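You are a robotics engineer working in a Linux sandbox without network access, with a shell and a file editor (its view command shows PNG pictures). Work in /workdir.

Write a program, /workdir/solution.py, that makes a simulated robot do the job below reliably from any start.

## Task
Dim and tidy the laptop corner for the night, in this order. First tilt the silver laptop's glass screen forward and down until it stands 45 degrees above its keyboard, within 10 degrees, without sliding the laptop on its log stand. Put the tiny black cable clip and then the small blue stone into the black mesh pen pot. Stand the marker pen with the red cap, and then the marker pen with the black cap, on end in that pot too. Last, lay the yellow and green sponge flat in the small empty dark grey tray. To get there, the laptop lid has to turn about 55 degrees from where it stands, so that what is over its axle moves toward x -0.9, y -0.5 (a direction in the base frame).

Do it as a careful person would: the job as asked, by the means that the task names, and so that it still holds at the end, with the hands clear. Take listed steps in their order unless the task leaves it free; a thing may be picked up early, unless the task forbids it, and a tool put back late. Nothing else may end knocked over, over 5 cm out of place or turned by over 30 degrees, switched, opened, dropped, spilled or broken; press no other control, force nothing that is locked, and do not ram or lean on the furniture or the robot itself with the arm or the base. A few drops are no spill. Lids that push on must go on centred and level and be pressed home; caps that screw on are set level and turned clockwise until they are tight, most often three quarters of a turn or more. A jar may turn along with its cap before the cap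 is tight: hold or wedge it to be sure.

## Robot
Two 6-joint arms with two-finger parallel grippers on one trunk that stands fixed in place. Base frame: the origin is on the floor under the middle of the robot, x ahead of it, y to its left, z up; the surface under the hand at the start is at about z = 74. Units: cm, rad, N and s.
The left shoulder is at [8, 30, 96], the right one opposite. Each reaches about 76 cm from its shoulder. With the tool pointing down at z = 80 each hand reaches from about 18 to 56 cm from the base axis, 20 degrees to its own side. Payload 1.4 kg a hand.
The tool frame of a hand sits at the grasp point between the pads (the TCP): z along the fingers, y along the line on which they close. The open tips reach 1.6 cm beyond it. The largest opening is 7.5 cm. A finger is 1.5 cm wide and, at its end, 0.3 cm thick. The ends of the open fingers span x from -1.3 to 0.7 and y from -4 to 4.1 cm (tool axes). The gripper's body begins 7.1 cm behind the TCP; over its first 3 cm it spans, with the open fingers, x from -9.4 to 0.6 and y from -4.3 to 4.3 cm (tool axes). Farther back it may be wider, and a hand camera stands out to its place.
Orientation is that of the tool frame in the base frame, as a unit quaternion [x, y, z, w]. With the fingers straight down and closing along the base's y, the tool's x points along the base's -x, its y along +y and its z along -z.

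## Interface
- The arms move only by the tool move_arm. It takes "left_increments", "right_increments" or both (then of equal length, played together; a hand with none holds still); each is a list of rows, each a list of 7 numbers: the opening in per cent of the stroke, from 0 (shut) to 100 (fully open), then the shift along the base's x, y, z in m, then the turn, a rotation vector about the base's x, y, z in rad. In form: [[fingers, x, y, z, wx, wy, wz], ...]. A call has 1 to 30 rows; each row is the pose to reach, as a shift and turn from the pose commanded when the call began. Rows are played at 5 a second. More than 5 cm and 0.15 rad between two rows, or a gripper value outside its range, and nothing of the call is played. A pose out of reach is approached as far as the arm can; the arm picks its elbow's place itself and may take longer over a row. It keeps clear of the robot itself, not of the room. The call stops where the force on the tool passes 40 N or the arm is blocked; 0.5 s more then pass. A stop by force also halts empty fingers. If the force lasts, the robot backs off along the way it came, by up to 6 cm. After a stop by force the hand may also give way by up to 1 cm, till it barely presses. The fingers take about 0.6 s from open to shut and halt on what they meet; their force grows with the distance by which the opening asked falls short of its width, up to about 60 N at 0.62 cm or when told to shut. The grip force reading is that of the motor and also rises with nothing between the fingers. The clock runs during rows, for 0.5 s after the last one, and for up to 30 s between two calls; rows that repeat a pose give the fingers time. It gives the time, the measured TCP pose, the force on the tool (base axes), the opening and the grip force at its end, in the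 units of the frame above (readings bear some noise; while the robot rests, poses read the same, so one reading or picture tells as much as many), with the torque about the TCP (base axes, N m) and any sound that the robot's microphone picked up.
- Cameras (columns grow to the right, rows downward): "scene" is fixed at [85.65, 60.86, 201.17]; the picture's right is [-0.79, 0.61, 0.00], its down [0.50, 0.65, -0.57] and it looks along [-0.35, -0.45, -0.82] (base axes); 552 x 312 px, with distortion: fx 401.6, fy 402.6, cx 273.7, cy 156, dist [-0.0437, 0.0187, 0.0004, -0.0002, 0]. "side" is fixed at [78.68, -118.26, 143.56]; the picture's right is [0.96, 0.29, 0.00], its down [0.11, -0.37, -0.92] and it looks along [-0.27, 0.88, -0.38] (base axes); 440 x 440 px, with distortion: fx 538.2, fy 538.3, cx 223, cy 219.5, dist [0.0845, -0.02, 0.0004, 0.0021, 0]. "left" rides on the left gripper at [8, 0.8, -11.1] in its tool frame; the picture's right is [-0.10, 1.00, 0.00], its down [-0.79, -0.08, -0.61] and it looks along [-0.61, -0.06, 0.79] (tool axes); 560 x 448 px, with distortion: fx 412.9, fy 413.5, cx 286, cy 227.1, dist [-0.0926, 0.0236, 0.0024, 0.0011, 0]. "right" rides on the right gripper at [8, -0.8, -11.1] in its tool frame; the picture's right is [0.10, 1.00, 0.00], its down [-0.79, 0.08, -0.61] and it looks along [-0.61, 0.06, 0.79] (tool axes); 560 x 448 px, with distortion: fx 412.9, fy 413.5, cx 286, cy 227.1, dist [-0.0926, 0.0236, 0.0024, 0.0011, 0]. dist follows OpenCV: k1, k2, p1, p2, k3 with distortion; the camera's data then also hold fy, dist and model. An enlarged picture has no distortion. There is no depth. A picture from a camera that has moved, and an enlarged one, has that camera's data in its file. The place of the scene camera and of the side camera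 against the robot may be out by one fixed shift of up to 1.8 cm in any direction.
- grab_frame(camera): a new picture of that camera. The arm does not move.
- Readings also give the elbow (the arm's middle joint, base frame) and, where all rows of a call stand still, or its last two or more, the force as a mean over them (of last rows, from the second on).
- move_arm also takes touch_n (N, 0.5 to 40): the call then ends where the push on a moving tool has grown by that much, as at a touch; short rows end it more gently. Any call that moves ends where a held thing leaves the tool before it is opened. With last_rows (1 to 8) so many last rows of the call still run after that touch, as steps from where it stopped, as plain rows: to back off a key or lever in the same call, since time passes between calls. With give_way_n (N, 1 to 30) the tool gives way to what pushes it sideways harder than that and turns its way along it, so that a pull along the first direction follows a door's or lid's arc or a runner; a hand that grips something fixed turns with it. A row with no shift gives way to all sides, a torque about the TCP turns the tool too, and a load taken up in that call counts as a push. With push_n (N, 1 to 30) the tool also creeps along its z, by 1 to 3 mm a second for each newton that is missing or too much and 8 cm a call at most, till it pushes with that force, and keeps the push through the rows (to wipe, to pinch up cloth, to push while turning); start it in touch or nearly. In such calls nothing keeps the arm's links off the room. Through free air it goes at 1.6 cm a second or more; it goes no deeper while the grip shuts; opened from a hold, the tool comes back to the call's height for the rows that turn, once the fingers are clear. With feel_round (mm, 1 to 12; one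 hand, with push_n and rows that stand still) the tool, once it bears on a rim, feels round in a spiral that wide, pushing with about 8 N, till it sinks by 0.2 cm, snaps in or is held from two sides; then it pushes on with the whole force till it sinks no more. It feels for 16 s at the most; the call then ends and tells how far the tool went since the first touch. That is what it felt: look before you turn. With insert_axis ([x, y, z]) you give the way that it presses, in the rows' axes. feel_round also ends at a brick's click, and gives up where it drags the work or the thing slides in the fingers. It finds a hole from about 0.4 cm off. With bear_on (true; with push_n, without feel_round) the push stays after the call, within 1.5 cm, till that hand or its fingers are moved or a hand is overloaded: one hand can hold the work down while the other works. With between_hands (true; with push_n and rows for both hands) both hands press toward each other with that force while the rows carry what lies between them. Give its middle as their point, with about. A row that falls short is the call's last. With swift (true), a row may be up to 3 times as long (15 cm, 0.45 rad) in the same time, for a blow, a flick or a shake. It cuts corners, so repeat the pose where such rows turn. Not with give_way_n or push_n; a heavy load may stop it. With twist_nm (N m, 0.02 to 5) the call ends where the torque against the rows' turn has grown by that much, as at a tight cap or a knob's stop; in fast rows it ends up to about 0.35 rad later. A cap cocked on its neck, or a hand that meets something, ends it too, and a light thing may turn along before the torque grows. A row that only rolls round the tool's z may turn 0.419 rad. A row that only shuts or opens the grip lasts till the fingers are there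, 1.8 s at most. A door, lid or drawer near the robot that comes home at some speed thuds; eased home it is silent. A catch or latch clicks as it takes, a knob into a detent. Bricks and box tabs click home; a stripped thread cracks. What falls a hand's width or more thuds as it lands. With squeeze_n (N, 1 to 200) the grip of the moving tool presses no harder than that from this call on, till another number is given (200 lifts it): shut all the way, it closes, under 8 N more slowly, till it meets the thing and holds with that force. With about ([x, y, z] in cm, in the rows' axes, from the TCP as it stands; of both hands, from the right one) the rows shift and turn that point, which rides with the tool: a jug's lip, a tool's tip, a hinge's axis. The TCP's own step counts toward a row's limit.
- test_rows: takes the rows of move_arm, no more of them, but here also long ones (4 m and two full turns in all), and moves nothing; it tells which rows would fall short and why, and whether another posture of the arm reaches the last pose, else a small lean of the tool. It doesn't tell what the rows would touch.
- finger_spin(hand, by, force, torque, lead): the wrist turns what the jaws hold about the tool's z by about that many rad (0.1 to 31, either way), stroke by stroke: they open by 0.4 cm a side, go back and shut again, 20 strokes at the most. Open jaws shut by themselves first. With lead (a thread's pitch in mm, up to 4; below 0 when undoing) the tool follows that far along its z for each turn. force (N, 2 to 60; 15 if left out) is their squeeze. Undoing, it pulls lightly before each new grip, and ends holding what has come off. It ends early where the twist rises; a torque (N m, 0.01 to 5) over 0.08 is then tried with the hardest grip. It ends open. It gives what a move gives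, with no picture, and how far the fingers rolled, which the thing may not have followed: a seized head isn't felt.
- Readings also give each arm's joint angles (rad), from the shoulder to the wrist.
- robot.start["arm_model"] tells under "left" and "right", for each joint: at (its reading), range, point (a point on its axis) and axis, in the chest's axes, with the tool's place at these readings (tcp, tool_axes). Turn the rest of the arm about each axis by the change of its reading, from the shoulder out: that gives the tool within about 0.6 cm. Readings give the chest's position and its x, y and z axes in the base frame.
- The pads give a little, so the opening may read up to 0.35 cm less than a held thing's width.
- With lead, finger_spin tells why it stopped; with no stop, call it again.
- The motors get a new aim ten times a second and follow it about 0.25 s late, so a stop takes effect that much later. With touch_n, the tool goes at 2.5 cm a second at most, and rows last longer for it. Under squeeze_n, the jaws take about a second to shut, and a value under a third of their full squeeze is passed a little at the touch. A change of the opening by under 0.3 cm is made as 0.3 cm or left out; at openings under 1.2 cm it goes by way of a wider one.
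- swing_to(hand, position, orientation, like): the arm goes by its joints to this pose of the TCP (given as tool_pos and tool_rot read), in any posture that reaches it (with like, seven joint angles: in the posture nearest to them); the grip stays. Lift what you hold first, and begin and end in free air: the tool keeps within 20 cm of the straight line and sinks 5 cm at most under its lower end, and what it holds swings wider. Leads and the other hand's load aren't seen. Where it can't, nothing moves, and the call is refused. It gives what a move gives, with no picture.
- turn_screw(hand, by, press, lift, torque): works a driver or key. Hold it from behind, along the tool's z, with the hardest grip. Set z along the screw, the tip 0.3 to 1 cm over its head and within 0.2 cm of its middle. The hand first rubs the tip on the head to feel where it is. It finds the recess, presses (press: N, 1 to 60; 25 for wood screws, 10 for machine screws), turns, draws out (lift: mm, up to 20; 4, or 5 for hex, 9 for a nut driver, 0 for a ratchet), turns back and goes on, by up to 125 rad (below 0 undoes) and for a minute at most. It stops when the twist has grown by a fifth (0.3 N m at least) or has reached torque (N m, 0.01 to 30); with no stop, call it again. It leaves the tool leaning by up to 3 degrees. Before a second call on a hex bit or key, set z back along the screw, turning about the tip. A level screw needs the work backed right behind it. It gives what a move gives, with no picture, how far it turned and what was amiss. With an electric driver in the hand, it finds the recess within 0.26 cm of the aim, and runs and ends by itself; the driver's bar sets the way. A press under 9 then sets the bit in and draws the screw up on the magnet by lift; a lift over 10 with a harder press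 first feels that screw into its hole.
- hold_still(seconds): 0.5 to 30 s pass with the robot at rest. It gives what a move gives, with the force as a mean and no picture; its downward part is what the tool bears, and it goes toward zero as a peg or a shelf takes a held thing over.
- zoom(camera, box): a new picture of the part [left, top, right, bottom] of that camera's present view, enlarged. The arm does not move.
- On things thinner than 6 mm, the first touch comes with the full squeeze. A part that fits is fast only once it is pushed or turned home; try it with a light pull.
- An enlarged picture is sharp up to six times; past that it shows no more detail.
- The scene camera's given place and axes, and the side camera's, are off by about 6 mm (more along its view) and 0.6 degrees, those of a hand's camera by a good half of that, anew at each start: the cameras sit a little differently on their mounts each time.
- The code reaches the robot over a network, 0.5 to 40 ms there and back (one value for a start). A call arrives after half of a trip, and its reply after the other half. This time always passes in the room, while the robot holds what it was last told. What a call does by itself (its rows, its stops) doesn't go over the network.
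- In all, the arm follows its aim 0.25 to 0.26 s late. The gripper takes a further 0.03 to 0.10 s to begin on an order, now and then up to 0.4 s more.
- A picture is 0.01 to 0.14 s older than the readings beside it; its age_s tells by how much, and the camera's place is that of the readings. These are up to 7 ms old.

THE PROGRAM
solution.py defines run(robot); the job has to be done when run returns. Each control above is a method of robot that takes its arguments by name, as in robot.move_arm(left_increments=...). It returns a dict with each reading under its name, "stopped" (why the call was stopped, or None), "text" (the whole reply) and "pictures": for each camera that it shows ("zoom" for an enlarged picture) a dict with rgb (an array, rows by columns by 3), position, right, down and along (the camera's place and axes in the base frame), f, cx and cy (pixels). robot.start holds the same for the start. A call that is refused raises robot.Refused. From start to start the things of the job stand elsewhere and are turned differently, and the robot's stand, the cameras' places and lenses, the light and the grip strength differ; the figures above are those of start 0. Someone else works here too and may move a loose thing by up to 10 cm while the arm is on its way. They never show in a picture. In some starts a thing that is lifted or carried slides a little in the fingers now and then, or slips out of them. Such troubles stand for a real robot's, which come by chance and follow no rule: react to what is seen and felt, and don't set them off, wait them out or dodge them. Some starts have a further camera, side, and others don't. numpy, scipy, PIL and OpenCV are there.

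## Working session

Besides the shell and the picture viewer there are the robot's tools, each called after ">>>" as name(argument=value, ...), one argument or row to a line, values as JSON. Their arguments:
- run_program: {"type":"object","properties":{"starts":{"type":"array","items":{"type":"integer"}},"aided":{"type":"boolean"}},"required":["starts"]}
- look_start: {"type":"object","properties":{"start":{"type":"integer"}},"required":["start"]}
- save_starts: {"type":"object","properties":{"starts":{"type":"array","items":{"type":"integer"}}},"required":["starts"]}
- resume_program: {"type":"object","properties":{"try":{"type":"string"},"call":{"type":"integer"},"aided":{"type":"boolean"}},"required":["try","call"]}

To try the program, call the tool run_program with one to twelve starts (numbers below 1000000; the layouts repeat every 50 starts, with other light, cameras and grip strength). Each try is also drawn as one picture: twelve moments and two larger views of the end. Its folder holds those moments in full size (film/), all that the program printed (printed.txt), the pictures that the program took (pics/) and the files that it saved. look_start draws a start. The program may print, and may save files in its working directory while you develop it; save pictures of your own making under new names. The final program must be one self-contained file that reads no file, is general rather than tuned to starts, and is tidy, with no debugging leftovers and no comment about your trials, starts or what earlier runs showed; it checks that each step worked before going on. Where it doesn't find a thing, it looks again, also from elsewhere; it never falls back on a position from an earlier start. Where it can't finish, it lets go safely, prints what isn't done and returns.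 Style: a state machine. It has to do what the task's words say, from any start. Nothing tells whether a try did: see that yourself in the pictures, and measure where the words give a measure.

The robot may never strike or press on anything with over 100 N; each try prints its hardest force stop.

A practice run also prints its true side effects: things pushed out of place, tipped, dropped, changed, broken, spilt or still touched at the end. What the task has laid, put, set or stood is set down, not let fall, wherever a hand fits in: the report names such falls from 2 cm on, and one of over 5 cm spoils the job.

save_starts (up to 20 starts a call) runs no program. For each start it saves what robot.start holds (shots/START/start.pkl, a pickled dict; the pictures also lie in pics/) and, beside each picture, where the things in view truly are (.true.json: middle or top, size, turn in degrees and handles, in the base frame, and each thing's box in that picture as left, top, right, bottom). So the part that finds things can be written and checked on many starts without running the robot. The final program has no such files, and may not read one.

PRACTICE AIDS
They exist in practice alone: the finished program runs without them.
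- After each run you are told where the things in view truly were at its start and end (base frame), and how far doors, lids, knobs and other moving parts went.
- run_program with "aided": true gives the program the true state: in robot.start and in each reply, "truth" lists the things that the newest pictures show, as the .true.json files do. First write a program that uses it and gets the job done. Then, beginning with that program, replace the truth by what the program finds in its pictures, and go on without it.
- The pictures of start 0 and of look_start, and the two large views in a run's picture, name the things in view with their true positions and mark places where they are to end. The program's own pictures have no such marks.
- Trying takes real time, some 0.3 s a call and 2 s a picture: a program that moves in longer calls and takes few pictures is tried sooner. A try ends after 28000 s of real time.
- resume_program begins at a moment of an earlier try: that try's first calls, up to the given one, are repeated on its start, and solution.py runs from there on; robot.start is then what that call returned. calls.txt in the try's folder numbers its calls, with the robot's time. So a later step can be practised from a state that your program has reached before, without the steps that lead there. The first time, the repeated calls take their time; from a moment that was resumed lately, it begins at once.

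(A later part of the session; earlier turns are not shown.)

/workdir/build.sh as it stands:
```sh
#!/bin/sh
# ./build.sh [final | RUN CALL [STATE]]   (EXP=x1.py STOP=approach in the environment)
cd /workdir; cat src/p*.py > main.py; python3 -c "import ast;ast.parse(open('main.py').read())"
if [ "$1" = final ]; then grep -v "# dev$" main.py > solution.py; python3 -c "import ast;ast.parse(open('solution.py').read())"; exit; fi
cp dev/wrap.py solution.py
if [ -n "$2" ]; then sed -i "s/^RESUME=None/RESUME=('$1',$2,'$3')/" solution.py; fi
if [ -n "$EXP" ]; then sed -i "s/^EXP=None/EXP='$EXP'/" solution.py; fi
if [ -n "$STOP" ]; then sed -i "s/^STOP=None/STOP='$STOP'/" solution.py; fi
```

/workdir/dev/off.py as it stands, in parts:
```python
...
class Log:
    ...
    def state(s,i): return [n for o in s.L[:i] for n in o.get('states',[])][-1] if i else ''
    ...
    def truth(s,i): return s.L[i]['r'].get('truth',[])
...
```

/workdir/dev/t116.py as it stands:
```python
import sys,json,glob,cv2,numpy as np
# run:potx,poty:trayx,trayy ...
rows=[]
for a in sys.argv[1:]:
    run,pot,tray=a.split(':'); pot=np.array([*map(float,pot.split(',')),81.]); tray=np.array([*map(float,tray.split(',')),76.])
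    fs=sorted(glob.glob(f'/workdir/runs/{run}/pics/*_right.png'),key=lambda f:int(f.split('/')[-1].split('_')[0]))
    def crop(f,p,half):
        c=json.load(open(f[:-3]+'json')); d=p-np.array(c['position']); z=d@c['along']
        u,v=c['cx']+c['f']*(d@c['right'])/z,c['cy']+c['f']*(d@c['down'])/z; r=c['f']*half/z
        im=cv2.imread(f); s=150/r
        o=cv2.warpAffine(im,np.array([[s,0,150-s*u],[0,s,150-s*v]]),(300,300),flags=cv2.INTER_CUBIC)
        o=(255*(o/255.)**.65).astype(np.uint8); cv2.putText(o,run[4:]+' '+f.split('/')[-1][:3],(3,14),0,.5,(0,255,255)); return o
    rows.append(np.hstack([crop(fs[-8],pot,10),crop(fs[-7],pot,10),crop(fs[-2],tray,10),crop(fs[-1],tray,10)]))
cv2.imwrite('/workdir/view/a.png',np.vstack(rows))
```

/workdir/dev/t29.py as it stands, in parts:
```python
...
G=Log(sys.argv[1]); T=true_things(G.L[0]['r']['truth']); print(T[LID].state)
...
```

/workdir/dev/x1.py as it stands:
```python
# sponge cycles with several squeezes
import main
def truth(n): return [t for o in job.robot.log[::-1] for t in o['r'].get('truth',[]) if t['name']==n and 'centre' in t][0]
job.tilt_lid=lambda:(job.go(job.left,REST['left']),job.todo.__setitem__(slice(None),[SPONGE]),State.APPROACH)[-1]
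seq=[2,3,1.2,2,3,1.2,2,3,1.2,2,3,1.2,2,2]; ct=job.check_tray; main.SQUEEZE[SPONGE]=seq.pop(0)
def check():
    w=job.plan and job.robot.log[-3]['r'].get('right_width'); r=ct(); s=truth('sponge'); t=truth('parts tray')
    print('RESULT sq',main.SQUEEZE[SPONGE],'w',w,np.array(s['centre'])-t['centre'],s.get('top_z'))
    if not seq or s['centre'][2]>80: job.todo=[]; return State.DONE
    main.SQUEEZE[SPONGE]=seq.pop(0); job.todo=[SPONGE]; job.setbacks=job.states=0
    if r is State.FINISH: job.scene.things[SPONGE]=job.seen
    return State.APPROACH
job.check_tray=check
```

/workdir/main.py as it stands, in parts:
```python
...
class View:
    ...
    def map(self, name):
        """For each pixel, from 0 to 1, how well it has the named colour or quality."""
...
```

View /workdir/view/a.png

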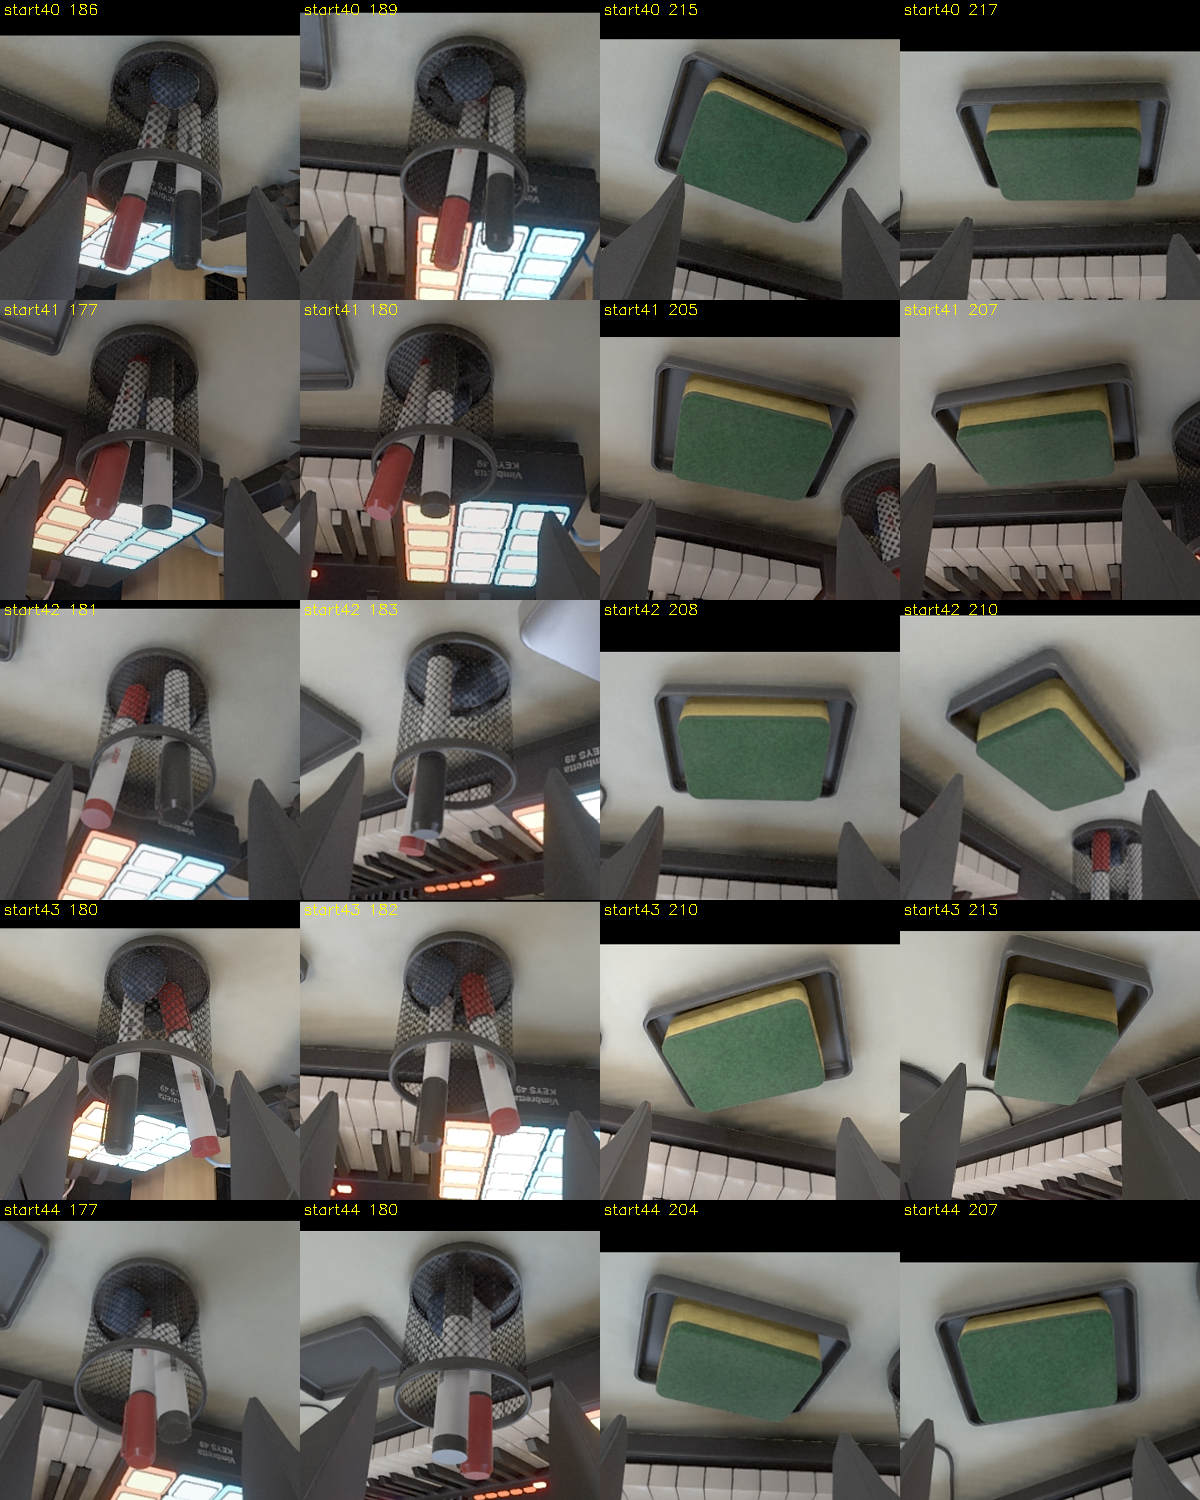

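>>> run_program(
  starts=[45,46,47,48,49],
)

```text
start 45: the program ran to its end; ended at 474 s after 177 calls; force stops 0; side effects: none; picture: runs/063_start45/film.png
truly, at the start (base frame, cm): laptop lid middle [59.0, 27.9, 95.8], turned to 100.1 degrees (shut 0.0, open 125.0); cable clip middle [30.0, -20.8, 75.1], turned -11.0 degrees; pen pot middle [54.8, -11.0, 78.9], turned -89.0 degrees; blue stone middle [39.1, -3.4, 75.2], turned -164.0 degrees; marker pen middle [40.5, -28.2, 74.9], turned 126.0 degrees; pen pot top [54.8, -11.0, 74.4], turned -89.0 degrees; marker pen middle [46.0, -10.0, 74.9], turned -90.0 degrees; sponge middle [37.9, -10.7, 75.6]; parts tray top [54.1, -30.6, 74.3], turned 61.0 degrees; laptop function key middle [40.8, 30.1, 84.2], slid to -0.0 (shut 0.0, open 0.2); laptop control key middle [39.7, 32.0, 84.2], slid to -0.0 (shut 0.0, open 0.2); laptop alt key middle [41.9, 28.2, 84.2], slid to -0.0 (shut 0.0, open 0.2); laptop shift key middle [42.1, 32.1, 84.2], slid to -0.0 (shut 0.0, open 0.2); laptop z key middle [43.8, 29.3, 84.2], slid to -0.0 (shut 0.0, open 0.2); laptop a key middle [44.6, 32.3, 84.2], slid to -0.0 (shut 0.0, open 0.2); laptop caps key middle [43.5, 34.2, 84.2], slid to -0.0 (shut 0.0, open 0.2)
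truly, at the end (base frame, cm): laptop lid middle [50.5, 23.0, 92.8], turned to 46.1 degrees (shut 0.0, open 125.0); cable clip middle [54.7, -9.1, 75.5], turned -106.0 degrees; pen pot middle [54.3, -11.4, 78.9], turned -90.0 degrees; blue stone middle [52.6, -11.7, 75.8], turned -168.0 degrees; marker pen middle [56.7, -12.0, 81.2], turned -7.0 degrees; pen pot top [54.3, -11.4, 74.4], turned -90.0 degrees; marker pen middle [55.0, -13.4, 81.1], turned 24.0 degrees; sponge middle [53.8, -30.9, 76.0]; parts tray top [54.1, -30.6, 74.3], turned 61.0 degrees; laptop control key middle [39.7, 32.0, 84.2], slid to -0.0 (shut 0.0, open 0.2); laptop shift key middle [42.1, 32.1, 84.2], slid to -0.0 (shut 0.0, open 0.2); laptop function key middle [40.8, 30.1, 84.2], slid to -0.0 (shut 0.0, open 0.2); laptop alt key middle [41.9, 28.2, 84.2], slid to -0.0 (shut 0.0, open 0.2); laptop z key middle [43.8, 29.3, 84.2], slid to -0.0 (shut 0.0, open 0.2); computer mouse middle [41.5, -53.1, 76.1], turned -92.0 degrees; computer mouse scroll wheel middle [44.2, -52.9, 76.7], turned to -0.0 degrees (shut 0.0, open 360.0)
truly, parts that move: laptop lid turns from 0 (shut) to 125 (open) degrees: 100.1 at the start, 46.1 to 100.1 on the way, 46.1 at the end; laptop function key slides from 0 (shut) to 2 (open) mm: -0 at the start, -0 to -0 on the way, -0 at the end; laptop control key slides from 0 (shut) to 2 (open) mm: -0 at the start, -0 to -0 on the way, -0 at the end; laptop alt key slides from 0 (shut) to 2 (open) mm: -0 at the start, -0 to -0 on the way, -0 at the end; laptop shift key slides from 0 (shut) to 2 (open) mm: -0 at the start, -0 to -0 on the way, -0 at the end; laptop z key slides from 0 (shut) to 2 (open) mm: -0 at the start, -0 to -0 on the way, -0 at the end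; laptop a key slides from 0 (shut) to 2 (open) mm: -0 at the start, -0 to -0 on the way, -0 at the end; laptop caps key slides from 0 (shut) to 2 (open) mm: -0 at the start, -0 to -0 on the way, -0 at the end
The screen stands at 46 degrees.
Done: tilt the laptop's screen to 45 degrees.
Done: put the cable clip into the pot.
Done: put the blue stone into the pot.
Done: stand the marker with the red cap in the pot.
Done: stand the marker with the black cap in the pot.
Done: lay the sponge in the tray.

start 46: the program ran to its end; ended at 457 s after 182 calls; force stops 0; side effects: none; picture: runs/063_start46/film.png
truly, at the start (base frame, cm): laptop lid middle [54.0, 27.9, 95.8], turned to 100.1 degrees (shut 0.0, open 125.0); cable clip middle [33.6, -14.4, 75.1], turned 65.0 degrees; pen pot middle [51.8, -10.6, 78.9], turned 77.0 degrees; blue stone middle [36.4, -6.4, 75.2], turned 2.0 degrees; marker pen middle [35.2, -25.6, 74.9], turned -53.0 degrees; pen pot top [51.8, -10.6, 74.4], turned 77.0 degrees; marker pen middle [41.0, -10.0, 74.9], turned -90.0 degrees; sponge middle [25.5, -7.8, 75.6]; parts tray top [51.1, -24.3, 74.3], turned 95.0 degrees; laptop control key middle [34.7, 32.0, 84.2], slid to -0.0 (shut 0.0, open 0.2); laptop function key middle [35.8, 30.1, 84.2], slid to -0.0 (shut 0.0, open 0.2); laptop alt key middle [36.9, 28.2, 84.2], slid to -0.0 (shut 0.0, open 0.2); laptop shift key middle [37.1, 32.1, 84.2], slid to -0.0 (shut 0.0, open 0.2); laptop z key middle [38.8, 29.3, 84.2], slid to -0.0 (shut 0.0, open 0.2); laptop caps key middle [38.5, 34.2, 84.2], slid to -0.0 (shut 0.0, open 0.2); laptop a key middle [39.6, 32.3, 84.2], slid to -0.0 (shut 0.0, open 0.2)
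truly, at the end (base frame, cm): laptop lid middle [45.4, 23.0, 92.7], turned to 45.4 degrees (shut 0.0, open 125.0); cable clip middle [51.4, -7.9, 75.2], turned -152.0 degrees; pen pot middle [52.4, -10.0, 78.9], turned 78.0 degrees; blue stone middle [54.5, -10.0, 75.6], turned 36.0 degrees; marker pen middle [52.6, -9.5, 80.6], turned 37.0 degrees; pen pot top [52.4, -10.0, 74.4], turned 78.0 degrees; marker pen middle [52.3, -12.1, 81.1], turned 27.0 degrees; sponge middle [50.9, -24.8, 76.0]; parts tray top [51.1, -24.3, 74.3], turned 95.0 degrees; laptop shift key middle [37.1, 32.1, 84.2], slid to -0.0 (shut 0.0, open 0.2); laptop function key middle [35.8, 30.1, 84.2], slid to -0.0 (shut 0.0, open 0.2); laptop q key middle [41.4, 33.3, 84.2], slid to -0.0 (shut 0.0, open 0.2); laptop s key middle [40.6, 30.4, 84.2], slid to -0.0 (shut 0.0, open 0.2); laptop two key middle [44.4, 32.5, 84.2], slid to -0.0 (shut 0.0, open 0.2); computer mouse middle [36.5, -53.1, 76.1], turned -92.0 degrees; laptop x key middle [39.9, 27.4, 84.2], slid to -0.0 (shut 0.0, open 0.2)
truly, parts that move: laptop lid turns from 0 (shut) to 125 (open) degrees: 100.1 at the start, 45.4 to 100.1 on the way, 45.4 at the end; laptop control key slides from 0 (shut) to 2 (open) mm: -0 at the start, -0 to -0 on the way, -0 at the end; laptop function key slides from 0 (shut) to 2 (open) mm: -0 at the start, -0 to -0 on the way, -0 at the end; laptop alt key slides from 0 (shut) to 2 (open) mm: -0 at the start, -0 to -0 on the way, -0 at the end; laptop shift key slides from 0 (shut) to 2 (open) mm: -0 at the start, -0 to -0 on the way, -0 at the end; laptop z key slides from 0 (shut) to 2 (open) mm: -0 at the start, -0 to -0 on the way, -0 at the end; laptop caps key slides from 0 (shut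) to 2 (open) mm: -0 at the start, -0 to -0 on the way, -0 at the end; laptop a key slides from 0 (shut) to 2 (open) mm: -0 at the start, -0 to -0 on the way, -0 at the end
The screen stands at 46 degrees.
Done: tilt the laptop's screen to 45 degrees.
Done: put the cable clip into the pot.
Done: put the blue stone into the pot.
Done: stand the marker with the red cap in the pot.
Done: stand the marker with the black cap in the pot.
Done: lay the sponge in the tray.

start 47: the program ran to its end; ended at 455 s after 182 calls; force stops 0; side effects: none; picture: runs/063_start47/film.png
truly, at the start (base frame, cm): laptop lid middle [59.0, 27.9, 95.8], turned to 100.1 degrees (shut 0.0, open 125.0); cable clip middle [28.2, -28.8, 75.1], turned 35.0 degrees; pen pot middle [57.0, -7.0, 78.9], turned -90.0 degrees; blue stone middle [40.8, -7.2, 75.2], turned -116.0 degrees; marker pen middle [39.8, -32.6, 74.9], turned 124.0 degrees; pen pot top [57.0, -7.0, 74.4], turned -90.0 degrees; marker pen middle [47.6, -10.9, 74.9], turned 80.0 degrees; sponge middle [37.5, -19.2, 75.6]; parts tray top [51.5, -26.4, 74.3], turned -101.0 degrees; laptop function key middle [40.8, 30.1, 84.2], slid to -0.0 (shut 0.0, open 0.2); laptop control key middle [39.7, 32.0, 84.2], slid to -0.0 (shut 0.0, open 0.2); laptop alt key middle [41.9, 28.2, 84.2], slid to -0.0 (shut 0.0, open 0.2); laptop shift key middle [42.1, 32.1, 84.2], slid to -0.0 (shut 0.0, open 0.2); laptop z key middle [43.8, 29.3, 84.2], slid to -0.0 (shut 0.0, open 0.2); laptop a key middle [44.6, 32.3, 84.2], slid to -0.0 (shut 0.0, open 0.2); laptop caps key middle [43.5, 34.2, 84.2], slid to -0.0 (shut 0.0, open 0.2)
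truly, at the end (base frame, cm): laptop lid middle [50.4, 23.0, 92.7], turned to 44.9 degrees (shut 0.0, open 125.0); cable clip middle [57.6, -8.6, 75.5], turned 176.0 degrees; pen pot middle [57.4, -6.4, 78.9], turned -92.0 degrees; blue stone middle [55.7, -5.1, 75.6], turned 20.0 degrees; marker pen middle [59.6, -6.6, 81.1], turned 6.0 degrees; pen pot top [57.4, -6.4, 74.4], turned -92.0 degrees; marker pen middle [55.6, -7.4, 81.1], turned 19.0 degrees; sponge middle [51.5, -26.4, 76.0]; parts tray top [51.6, -26.4, 74.3], turned -101.0 degrees; laptop shift key middle [42.1, 32.1, 84.2], slid to -0.0 (shut 0.0, open 0.2); computer mouse middle [41.5, -53.1, 76.1], turned -92.0 degrees; computer mouse scroll wheel middle [44.2, -52.9, 76.7], turned to -0.0 degrees (shut 0.0, open 360.0); charging pad middle [51.2, -45.0, 74.5], turned -90.0 degrees; parts tray middle [51.6, -26.4, 74.8], turned -101.0 degrees; laptop space key middle [45.7, 21.6, 84.2], slid to -0.0 (shut 0.0, open 0.2); laptop middle [47.9, 19.5, 83.5], turned -60.0 degrees
truly, parts that move: laptop lid turns from 0 (shut) to 125 (open) degrees: 100.1 at the start, 44.9 to 100.1 on the way, 44.9 at the end; laptop function key slides from 0 (shut) to 2 (open) mm: -0 at the start, -0 to -0 on the way, -0 at the end; laptop control key slides from 0 (shut) to 2 (open) mm: -0 at the start, -0 to -0 on the way, -0 at the end; laptop alt key slides from 0 (shut) to 2 (open) mm: -0 at the start, -0 to -0 on the way, -0 at the end; laptop shift key slides from 0 (shut) to 2 (open) mm: -0 at the start, -0 to -0 on the way, -0 at the end; laptop z key slides from 0 (shut) to 2 (open) mm: -0 at the start, -0 to -0 on the way, -0 at the end; laptop a key slides from 0 (shut) to 2 (open) mm: -0 at the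 start, -0 to -0 on the way, -0 at the end; laptop caps key slides from 0 (shut) to 2 (open) mm: -0 at the start, -0 to -0 on the way, -0 at the end
The screen stands at 45 degrees.
Done: tilt the laptop's screen to 45 degrees.
Done: put the cable clip into the pot.
Done: put the blue stone into the pot.
Done: stand the marker with the red cap in the pot.
Done: stand the marker with the black cap in the pot.
Setback in APPROACH: the sponge is not where it was
Done: lay the sponge in the tray.

start 48: the program ran to its end; ended at 572 s after 227 calls; force stops 0; side effects: none; picture: runs/063_start48/film.png
truly, at the start (base frame, cm): laptop lid middle [59.0, 27.9, 95.8], turned to 100.1 degrees (shut 0.0, open 125.0); cable clip middle [43.3, -20.5, 75.1], turned -86.0 degrees; pen pot middle [57.0, -7.0, 78.9], turned -90.0 degrees; blue stone middle [35.0, -2.0, 75.2], turned -90.0 degrees; marker pen middle [37.5, -35.4, 74.9], turned 15.0 degrees; pen pot top [57.0, -7.0, 74.4], turned -90.0 degrees; marker pen middle [46.0, -11.3, 74.9], turned -109.0 degrees; sponge middle [33.5, -10.7, 75.6]; parts tray top [54.0, -27.6, 74.3], turned -90.0 degrees; laptop function key middle [40.8, 30.1, 84.2], slid to -0.0 (shut 0.0, open 0.2); laptop control key middle [39.7, 32.0, 84.2], slid to -0.0 (shut 0.0, open 0.2); laptop alt key middle [41.9, 28.2, 84.2], slid to -0.0 (shut 0.0, open 0.2); laptop shift key middle [42.1, 32.1, 84.2], slid to -0.0 (shut 0.0, open 0.2); laptop z key middle [43.8, 29.3, 84.2], slid to -0.0 (shut 0.0, open 0.2); laptop a key middle [44.6, 32.3, 84.2], slid to -0.0 (shut 0.0, open 0.2); laptop caps key middle [43.5, 34.2, 84.2], slid to -0.0 (shut 0.0, open 0.2)
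truly, at the end (base frame, cm): laptop lid middle [50.5, 23.0, 92.8], turned to 46.0 degrees (shut 0.0, open 125.0); cable clip middle [55.6, -8.3, 75.5], turned -143.0 degrees; pen pot middle [56.9, -6.4, 78.9], turned -83.0 degrees; blue stone middle [55.6, -5.5, 75.8], turned 32.0 degrees; marker pen middle [59.6, -5.7, 81.7], turned 31.0 degrees; pen pot top [56.9, -6.4, 74.4], turned -83.0 degrees; marker pen middle [57.2, -8.4, 81.1], turned 74.0 degrees; sponge middle [54.0, -27.4, 76.0]; parts tray top [54.0, -27.6, 74.3], turned -91.0 degrees; laptop shift key middle [42.1, 32.1, 84.2], slid to -0.0 (shut 0.0, open 0.2); computer mouse middle [41.5, -53.1, 76.1], turned -92.0 degrees; computer mouse scroll wheel middle [44.2, -52.9, 76.7], turned to -0.0 degrees (shut 0.0, open 360.0); charging pad middle [51.2, -45.0, 74.5], turned -90.0 degrees; parts tray middle [54.0, -27.6, 74.8], turned -91.0 degrees; laptop space key middle [45.7, 21.6, 84.2], slid to -0.0 (shut 0.0, open 0.2); laptop t key middle [50.8, 25.7, 84.2], slid to -0.0 (shut 0.0, open 0.2)
truly, parts that move: laptop lid turns from 0 (shut) to 125 (open) degrees: 100.1 at the start, 46 to 100.1 on the way, 46 at the end; laptop function key slides from 0 (shut) to 2 (open) mm: -0 at the start, -0 to -0 on the way, -0 at the end; laptop control key slides from 0 (shut) to 2 (open) mm: -0 at the start, -0 to -0 on the way, -0 at the end; laptop alt key slides from 0 (shut) to 2 (open) mm: -0 at the start, -0 to -0 on the way, -0 at the end; laptop shift key slides from 0 (shut) to 2 (open) mm: -0 at the start, -0 to -0 on the way, -0 at the end; laptop z key slides from 0 (shut) to 2 (open) mm: -0 at the start, -0 to -0 on the way, -0 at the end; laptop a key slides from 0 (shut) to 2 (open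) mm: -0 at the start, -0 to -0 on the way, -0 at the end; laptop caps key slides from 0 (shut) to 2 (open) mm: -0 at the start, -0 to -0 on the way, -0 at the end
The screen stands at 46 degrees.
Done: tilt the laptop's screen to 45 degrees.
Done: put the cable clip into the pot.
Done: put the blue stone into the pot.
Done: stand the marker with the red cap in the pot.
Done: stand the marker with the black cap in the pot.
Done: lay the sponge in the tray.

start 49: the program ran to its end; ended at 474 s after 185 calls; force stops 0; side effects: none; picture: runs/063_start49/film.png
truly, at the start (base frame, cm): laptop lid middle [54.0, 33.0, 95.8], turned to 100.1 degrees (shut 0.0, open 125.0); cable clip middle [33.4, -21.3, 75.1], turned -71.0 degrees; pen pot middle [52.0, -2.0, 78.9], turned -90.0 degrees; blue stone middle [35.8, -5.8, 75.2], turned -3.0 degrees; marker pen middle [26.2, -25.5, 74.9], turned 84.0 degrees; pen pot top [52.0, -2.0, 74.4], turned -90.0 degrees; marker pen middle [43.2, -11.4, 74.9], turned 94.0 degrees; sponge middle [28.9, -1.4, 75.6]; parts tray top [51.0, -17.0, 74.3], turned -90.0 degrees; laptop c key middle [41.0, 30.5, 84.2], slid to -0.0 (shut 0.0, open 0.2); laptop x key middle [39.9, 32.4, 84.2], slid to -0.0 (shut 0.0, open 0.2); laptop v key middle [42.1, 28.6, 84.2], slid to -0.0 (shut 0.0, open 0.2); laptop f key middle [42.8, 31.6, 84.2], slid to -0.0 (shut 0.0, open 0.2); laptop space key middle [40.7, 26.6, 84.2], slid to -0.0 (shut 0.0, open 0.2); laptop d key middle [41.7, 33.5, 84.2], slid to -0.0 (shut 0.0, open 0.2); laptop alt key middle [36.9, 33.2, 84.2], slid to -0.0 (shut 0.0, open 0.2)
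truly, at the end (base frame, cm): laptop lid middle [45.7, 28.2, 93.0], turned to 47.6 degrees (shut 0.0, open 125.0); cable clip middle [51.8, 1.3, 75.5], turned 27.0 degrees; pen pot middle [52.8, -1.2, 78.9], turned -89.0 degrees; blue stone middle [54.1, -0.6, 75.6], turned 26.0 degrees; marker pen middle [52.7, -0.8, 80.6], turned 105.0 degrees; pen pot top [52.8, -1.2, 74.4], turned -89.0 degrees; marker pen middle [50.7, -2.2, 81.2], turned -151.0 degrees; sponge middle [50.6, -17.0, 76.0]; parts tray top [51.0, -17.0, 74.3], turned -90.0 degrees; laptop shift key middle [37.1, 37.1, 84.2], slid to -0.0 (shut 0.0, open 0.2); laptop x key middle [39.9, 32.4, 84.2], slid to -0.0 (shut 0.0, open 0.2); computer mouse middle [36.5, -48.1, 76.1], turned -92.0 degrees; laptop d key middle [41.7, 33.5, 84.2], slid to -0.0 (shut 0.0, open 0.2); laptop two key middle [44.4, 37.5, 84.2], slid to -0.0 (shut 0.0, open 0.2); computer mouse scroll wheel middle [39.2, -47.9, 76.7], turned to -0.0 degrees (shut 0.0, open 360.0); laptop v key middle [42.1, 28.6, 84.2], slid to -0.0 (shut 0.0, open 0.2)
truly, parts that move: laptop lid turns from 0 (shut) to 125 (open) degrees: 100.1 at the start, 47.6 to 100.1 on the way, 47.6 at the end; laptop c key slides from 0 (shut) to 2 (open) mm: -0 at the start, -0 to -0 on the way, -0 at the end; laptop x key slides from 0 (shut) to 2 (open) mm: -0 at the start, -0 to -0 on the way, -0 at the end; laptop v key slides from 0 (shut) to 2 (open) mm: -0 at the start, -0 to -0 on the way, -0 at the end; laptop f key slides from 0 (shut) to 2 (open) mm: -0 at the start, -0 to -0 on the way, -0 at the end; laptop space key slides from 0 (shut) to 2 (open) mm: -0 at the start, -0 to -0 on the way, -0 at the end; laptop d key slides from 0 (shut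) to 2 (open) mm: -0 at the start, -0 to -0 on the way, -0 at the end; laptop alt key slides from 0 (shut) to 2 (open) mm: -0 at the start, -0 to -0 on the way, -0 at the end
The screen stands at 47 degrees.
Done: tilt the laptop's screen to 45 degrees.
Done: put the cable clip into the pot.
Done: put the blue stone into the pot.
Done: stand the marker with the red cap in the pot.
Done: stand the marker with the black cap in the pot.
Done: lay the sponge in the tray.
```

```bash
cd /workdir/dev; cp ../solution.py solution_final1.py; python3 t116.py 063_start45:54.3,-11.4:54.1,-30.6 063_start46:52.4,-10:51.1,-24.3 063_start47:57.4,-6.4:51.6,-26.4 063_start48:56.9,-6.4:54,-27.6 063_start49:52.8,-1.2:51,-17; for r in ../runs/06[23]_start4*; do echo $r $(grep -c . $r/calls.txt) $(grep -v -E "move_arm$|grab_frame$|hold_still$" $r/calls.txt | head -3); done
```

```text
../runs/062_start40 183
../runs/062_start41 175
../runs/062_start42 177
../runs/062_start43 181
../runs/062_start44 174
../runs/063_start45 177
../runs/063_start46 182
../runs/063_start47 182
../runs/063_start48 227
../runs/063_start49 185
```

View /workdir/view/a.png

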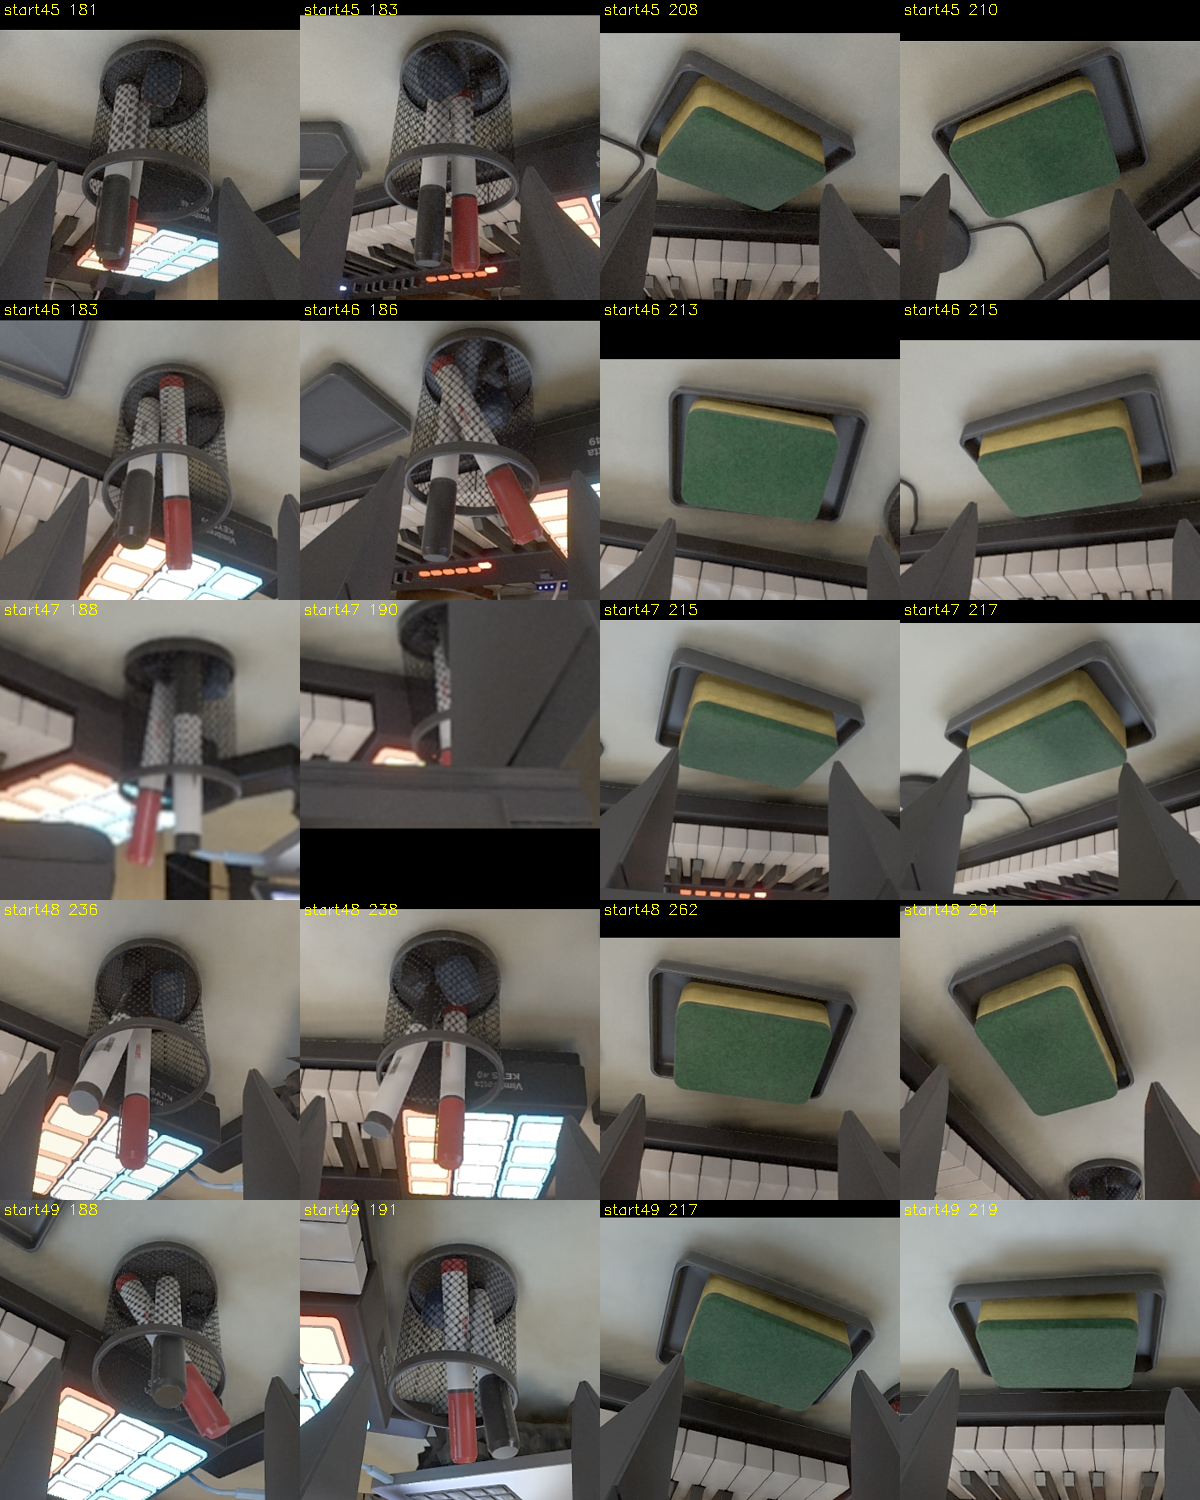

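```bash
cd /workdir/dev && cat > t117.py <<'E'
from off import *
for run in sys.argv[1:]:
    try: G=Log(run)
    except Exception: continue
    ev=[]; prev={}; last={}
    for i in range(len(G.L)):
        T=[t for t in G.truth(i) if 'centre' in t]; P=[t for t in T if t['name']=='pen pot']
        if not P: continue
        p=np.array(P[0]['centre'])*[1,1,0]+[0,0,74]
        M=[t for t in T if t['name']=='marker pen']
        if len(M)<2: continue
        for k,t in enumerate(M):
            c=np.array(t['centre'])-p
            if np.hypot(*c[:2])<4 and 6<c[2]<9.5:
                lean=abs(90-t['tilt']); last[k]=(lean,round(c[2],1),round(np.hypot(*c[:2]),1))
                if lean>=20 and prev.get(k,0)<20: ev.append(f"m{k}@{i}{G.state(i)[:5]}")
                prev[k]=lean
    print(run,[tuple(map(float,v)) for v in last.values()],*ev)
E
ls ../runs | grep -E "^0(4[4589]|5[056]|6[01])" | xargs -P2 -n9 python3 t117.py | sort
```

```text
044_start120 [(1.0, 7.2, 2.2), (0.0, 7.1, 1.5)]
044_start57 [(0.0, 7.1, 0.6), (0.0, 7.1, 2.0)]
044_start60 [(6.0, 7.2, 2.5), (18.0, 7.1, 2.0)]
044_start68 [(0.0, 7.1, 1.5), (0.0, 7.1, 1.9)]
044_start69 [(7.0, 7.2, 2.2), (0.0, 7.1, 1.3)]
044_start73 [(6.0, 7.2, 2.0), (0.0, 7.1, 1.7)]
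045_start158 [(22.0, 6.9, 1.5), (0.0, 7.1, 2.1)] m0@145stand
045_start163 [(7.0, 7.2, 2.3), (0.0, 7.1, 2.2)]
045_start72 [(9.0, 7.2, 2.1), (0.0, 7.1, 2.4)]
045_start77 [(0.0, 7.1, 1.6), (0.0, 7.1, 2.3)]
045_start80 [(30.0, 6.5, 0.6), (0.0, 7.1, 2.1)] m0@108stand
045_start82 [(11.0, 7.2, 2.2), (0.0, 7.1, 2.2)]
048_start101 [(6.0, 7.1, 2.3), (0.0, 7.1, 2.2)]
048_start105 [(0.0, 7.1, 1.9), (0.0, 7.2, 2.3)]
048_start119 [(5.0, 7.2, 2.3), (0.0, 7.1, 2.1)]
048_start128 [(1.0, 7.2, 2.1), (8.0, 7.1, 2.1)]
048_start83 [(7.0, 7.2, 2.4), (0.0, 7.1, 2.1)]
048_start88 [(0.0, 7.1, 2.6), (0.0, 7.1, 2.4)]
049_start104 [(0.0, 7.1, 1.5), (0.0, 7.1, 1.7)]
049_start112 [(0.0, 7.1, 1.1), (0.0, 7.1, 2.1)]
049_start135 [(14.0, 7.1, 2.2), (0.0, 7.1, 1.9)]
049_start150 [(0.0, 7.1, 1.6), (8.0, 7.1, 2.3)]
049_start170 [(10.0, 7.1, 2.1), (0.0, 7.1, 2.1)]
049_start183 [(5.0, 7.2, 2.3), (0.0, 7.1, 2.3)]
050_start202 [(3.0, 7.2, 2.2), (0.0, 7.1, 1.7)]
050_start203 [(0.0, 7.1, 0.9)]
050_start206 []
050_start209 [(0.0, 7.1, 1.2), (11.0, 7.1, 2.2)]
050_start211 [(6.0, 7.2, 2.3), (0.0, 7.1, 2.4)]
050_start214 [(27.0, 6.5, 0.7), (1.0, 7.2, 2.5)] m0@140stand
055_start265 [(8.0, 7.2, 2.0), (0.0, 7.1, 2.3)]
055_start266 [(0.0, 7.1, 1.6), (0.0, 7.1, 2.2)]
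055_start267 [(12.0, 7.1, 2.2), (0.0, 7.1, 1.9)]
055_start271 [(5.0, 7.2, 2.2), (0.0, 7.1, 2.2)]
055_start274 [(6.0, 7.2, 2.1), (0.0, 7.1, 1.7)]
055_start275 [(7.0, 7.2, 2.4), (17.0, 7.0, 2.0)]
056_start286 [(3.0, 7.1, 2.3), (0.0, 7.1, 2.3)]
056_start287 [(4.0, 7.1, 1.9), (0.0, 7.1, 2.3)]
056_start289 [(11.0, 7.2, 2.2), (0.0, 7.1, 2.2)]
056_start300 [(11.0, 6.9, 1.9), (0.0, 7.1, 2.6)]
056_start301 [(0.0, 7.2, 2.1), (0.0, 7.1, 2.3)]
056_start304 [(0.0, 7.1, 2.1), (10.0, 8.9, 2.4)]
060_start305 [(11.0, 7.1, 2.1), (0.0, 7.2, 2.5)]
060_start307 [(3.0, 7.2, 2.5), (0.0, 7.1, 1.3)]
060_start308 [(6.0, 7.2, 2.2), (0.0, 7.1, 2.2)]
060_start310 [(0.0, 7.1, 1.1), (0.0, 7.1, 2.0)]
060_start312 [(6.0, 7.2, 2.3)]
060_start354 [(9.0, 7.1, 2.4), (0.0, 7.1, 1.8)]
061_start312 [(4.0, 7.2, 2.2), (0.0, 7.1, 2.1)]
061_start313 [(30.0, 6.6, 0.9), (24.0, 6.6, 1.1)] m0@146stand m1@149stand
061_start327 [(5.0, 7.2, 2.3), (0.0, 7.1, 2.2)]
061_start328 [(3.0, 7.2, 2.0), (0.0, 7.1, 2.1)]
061_start331 [(0.0, 7.1, 2.3), (0.0, 7.1, 1.7)]
061_start333 [(0.0, 7.2, 2.4), (0.0, 7.1, 2.1)]
```

```bash
cd /workdir && ./build.sh
```

```text
(no output)
```

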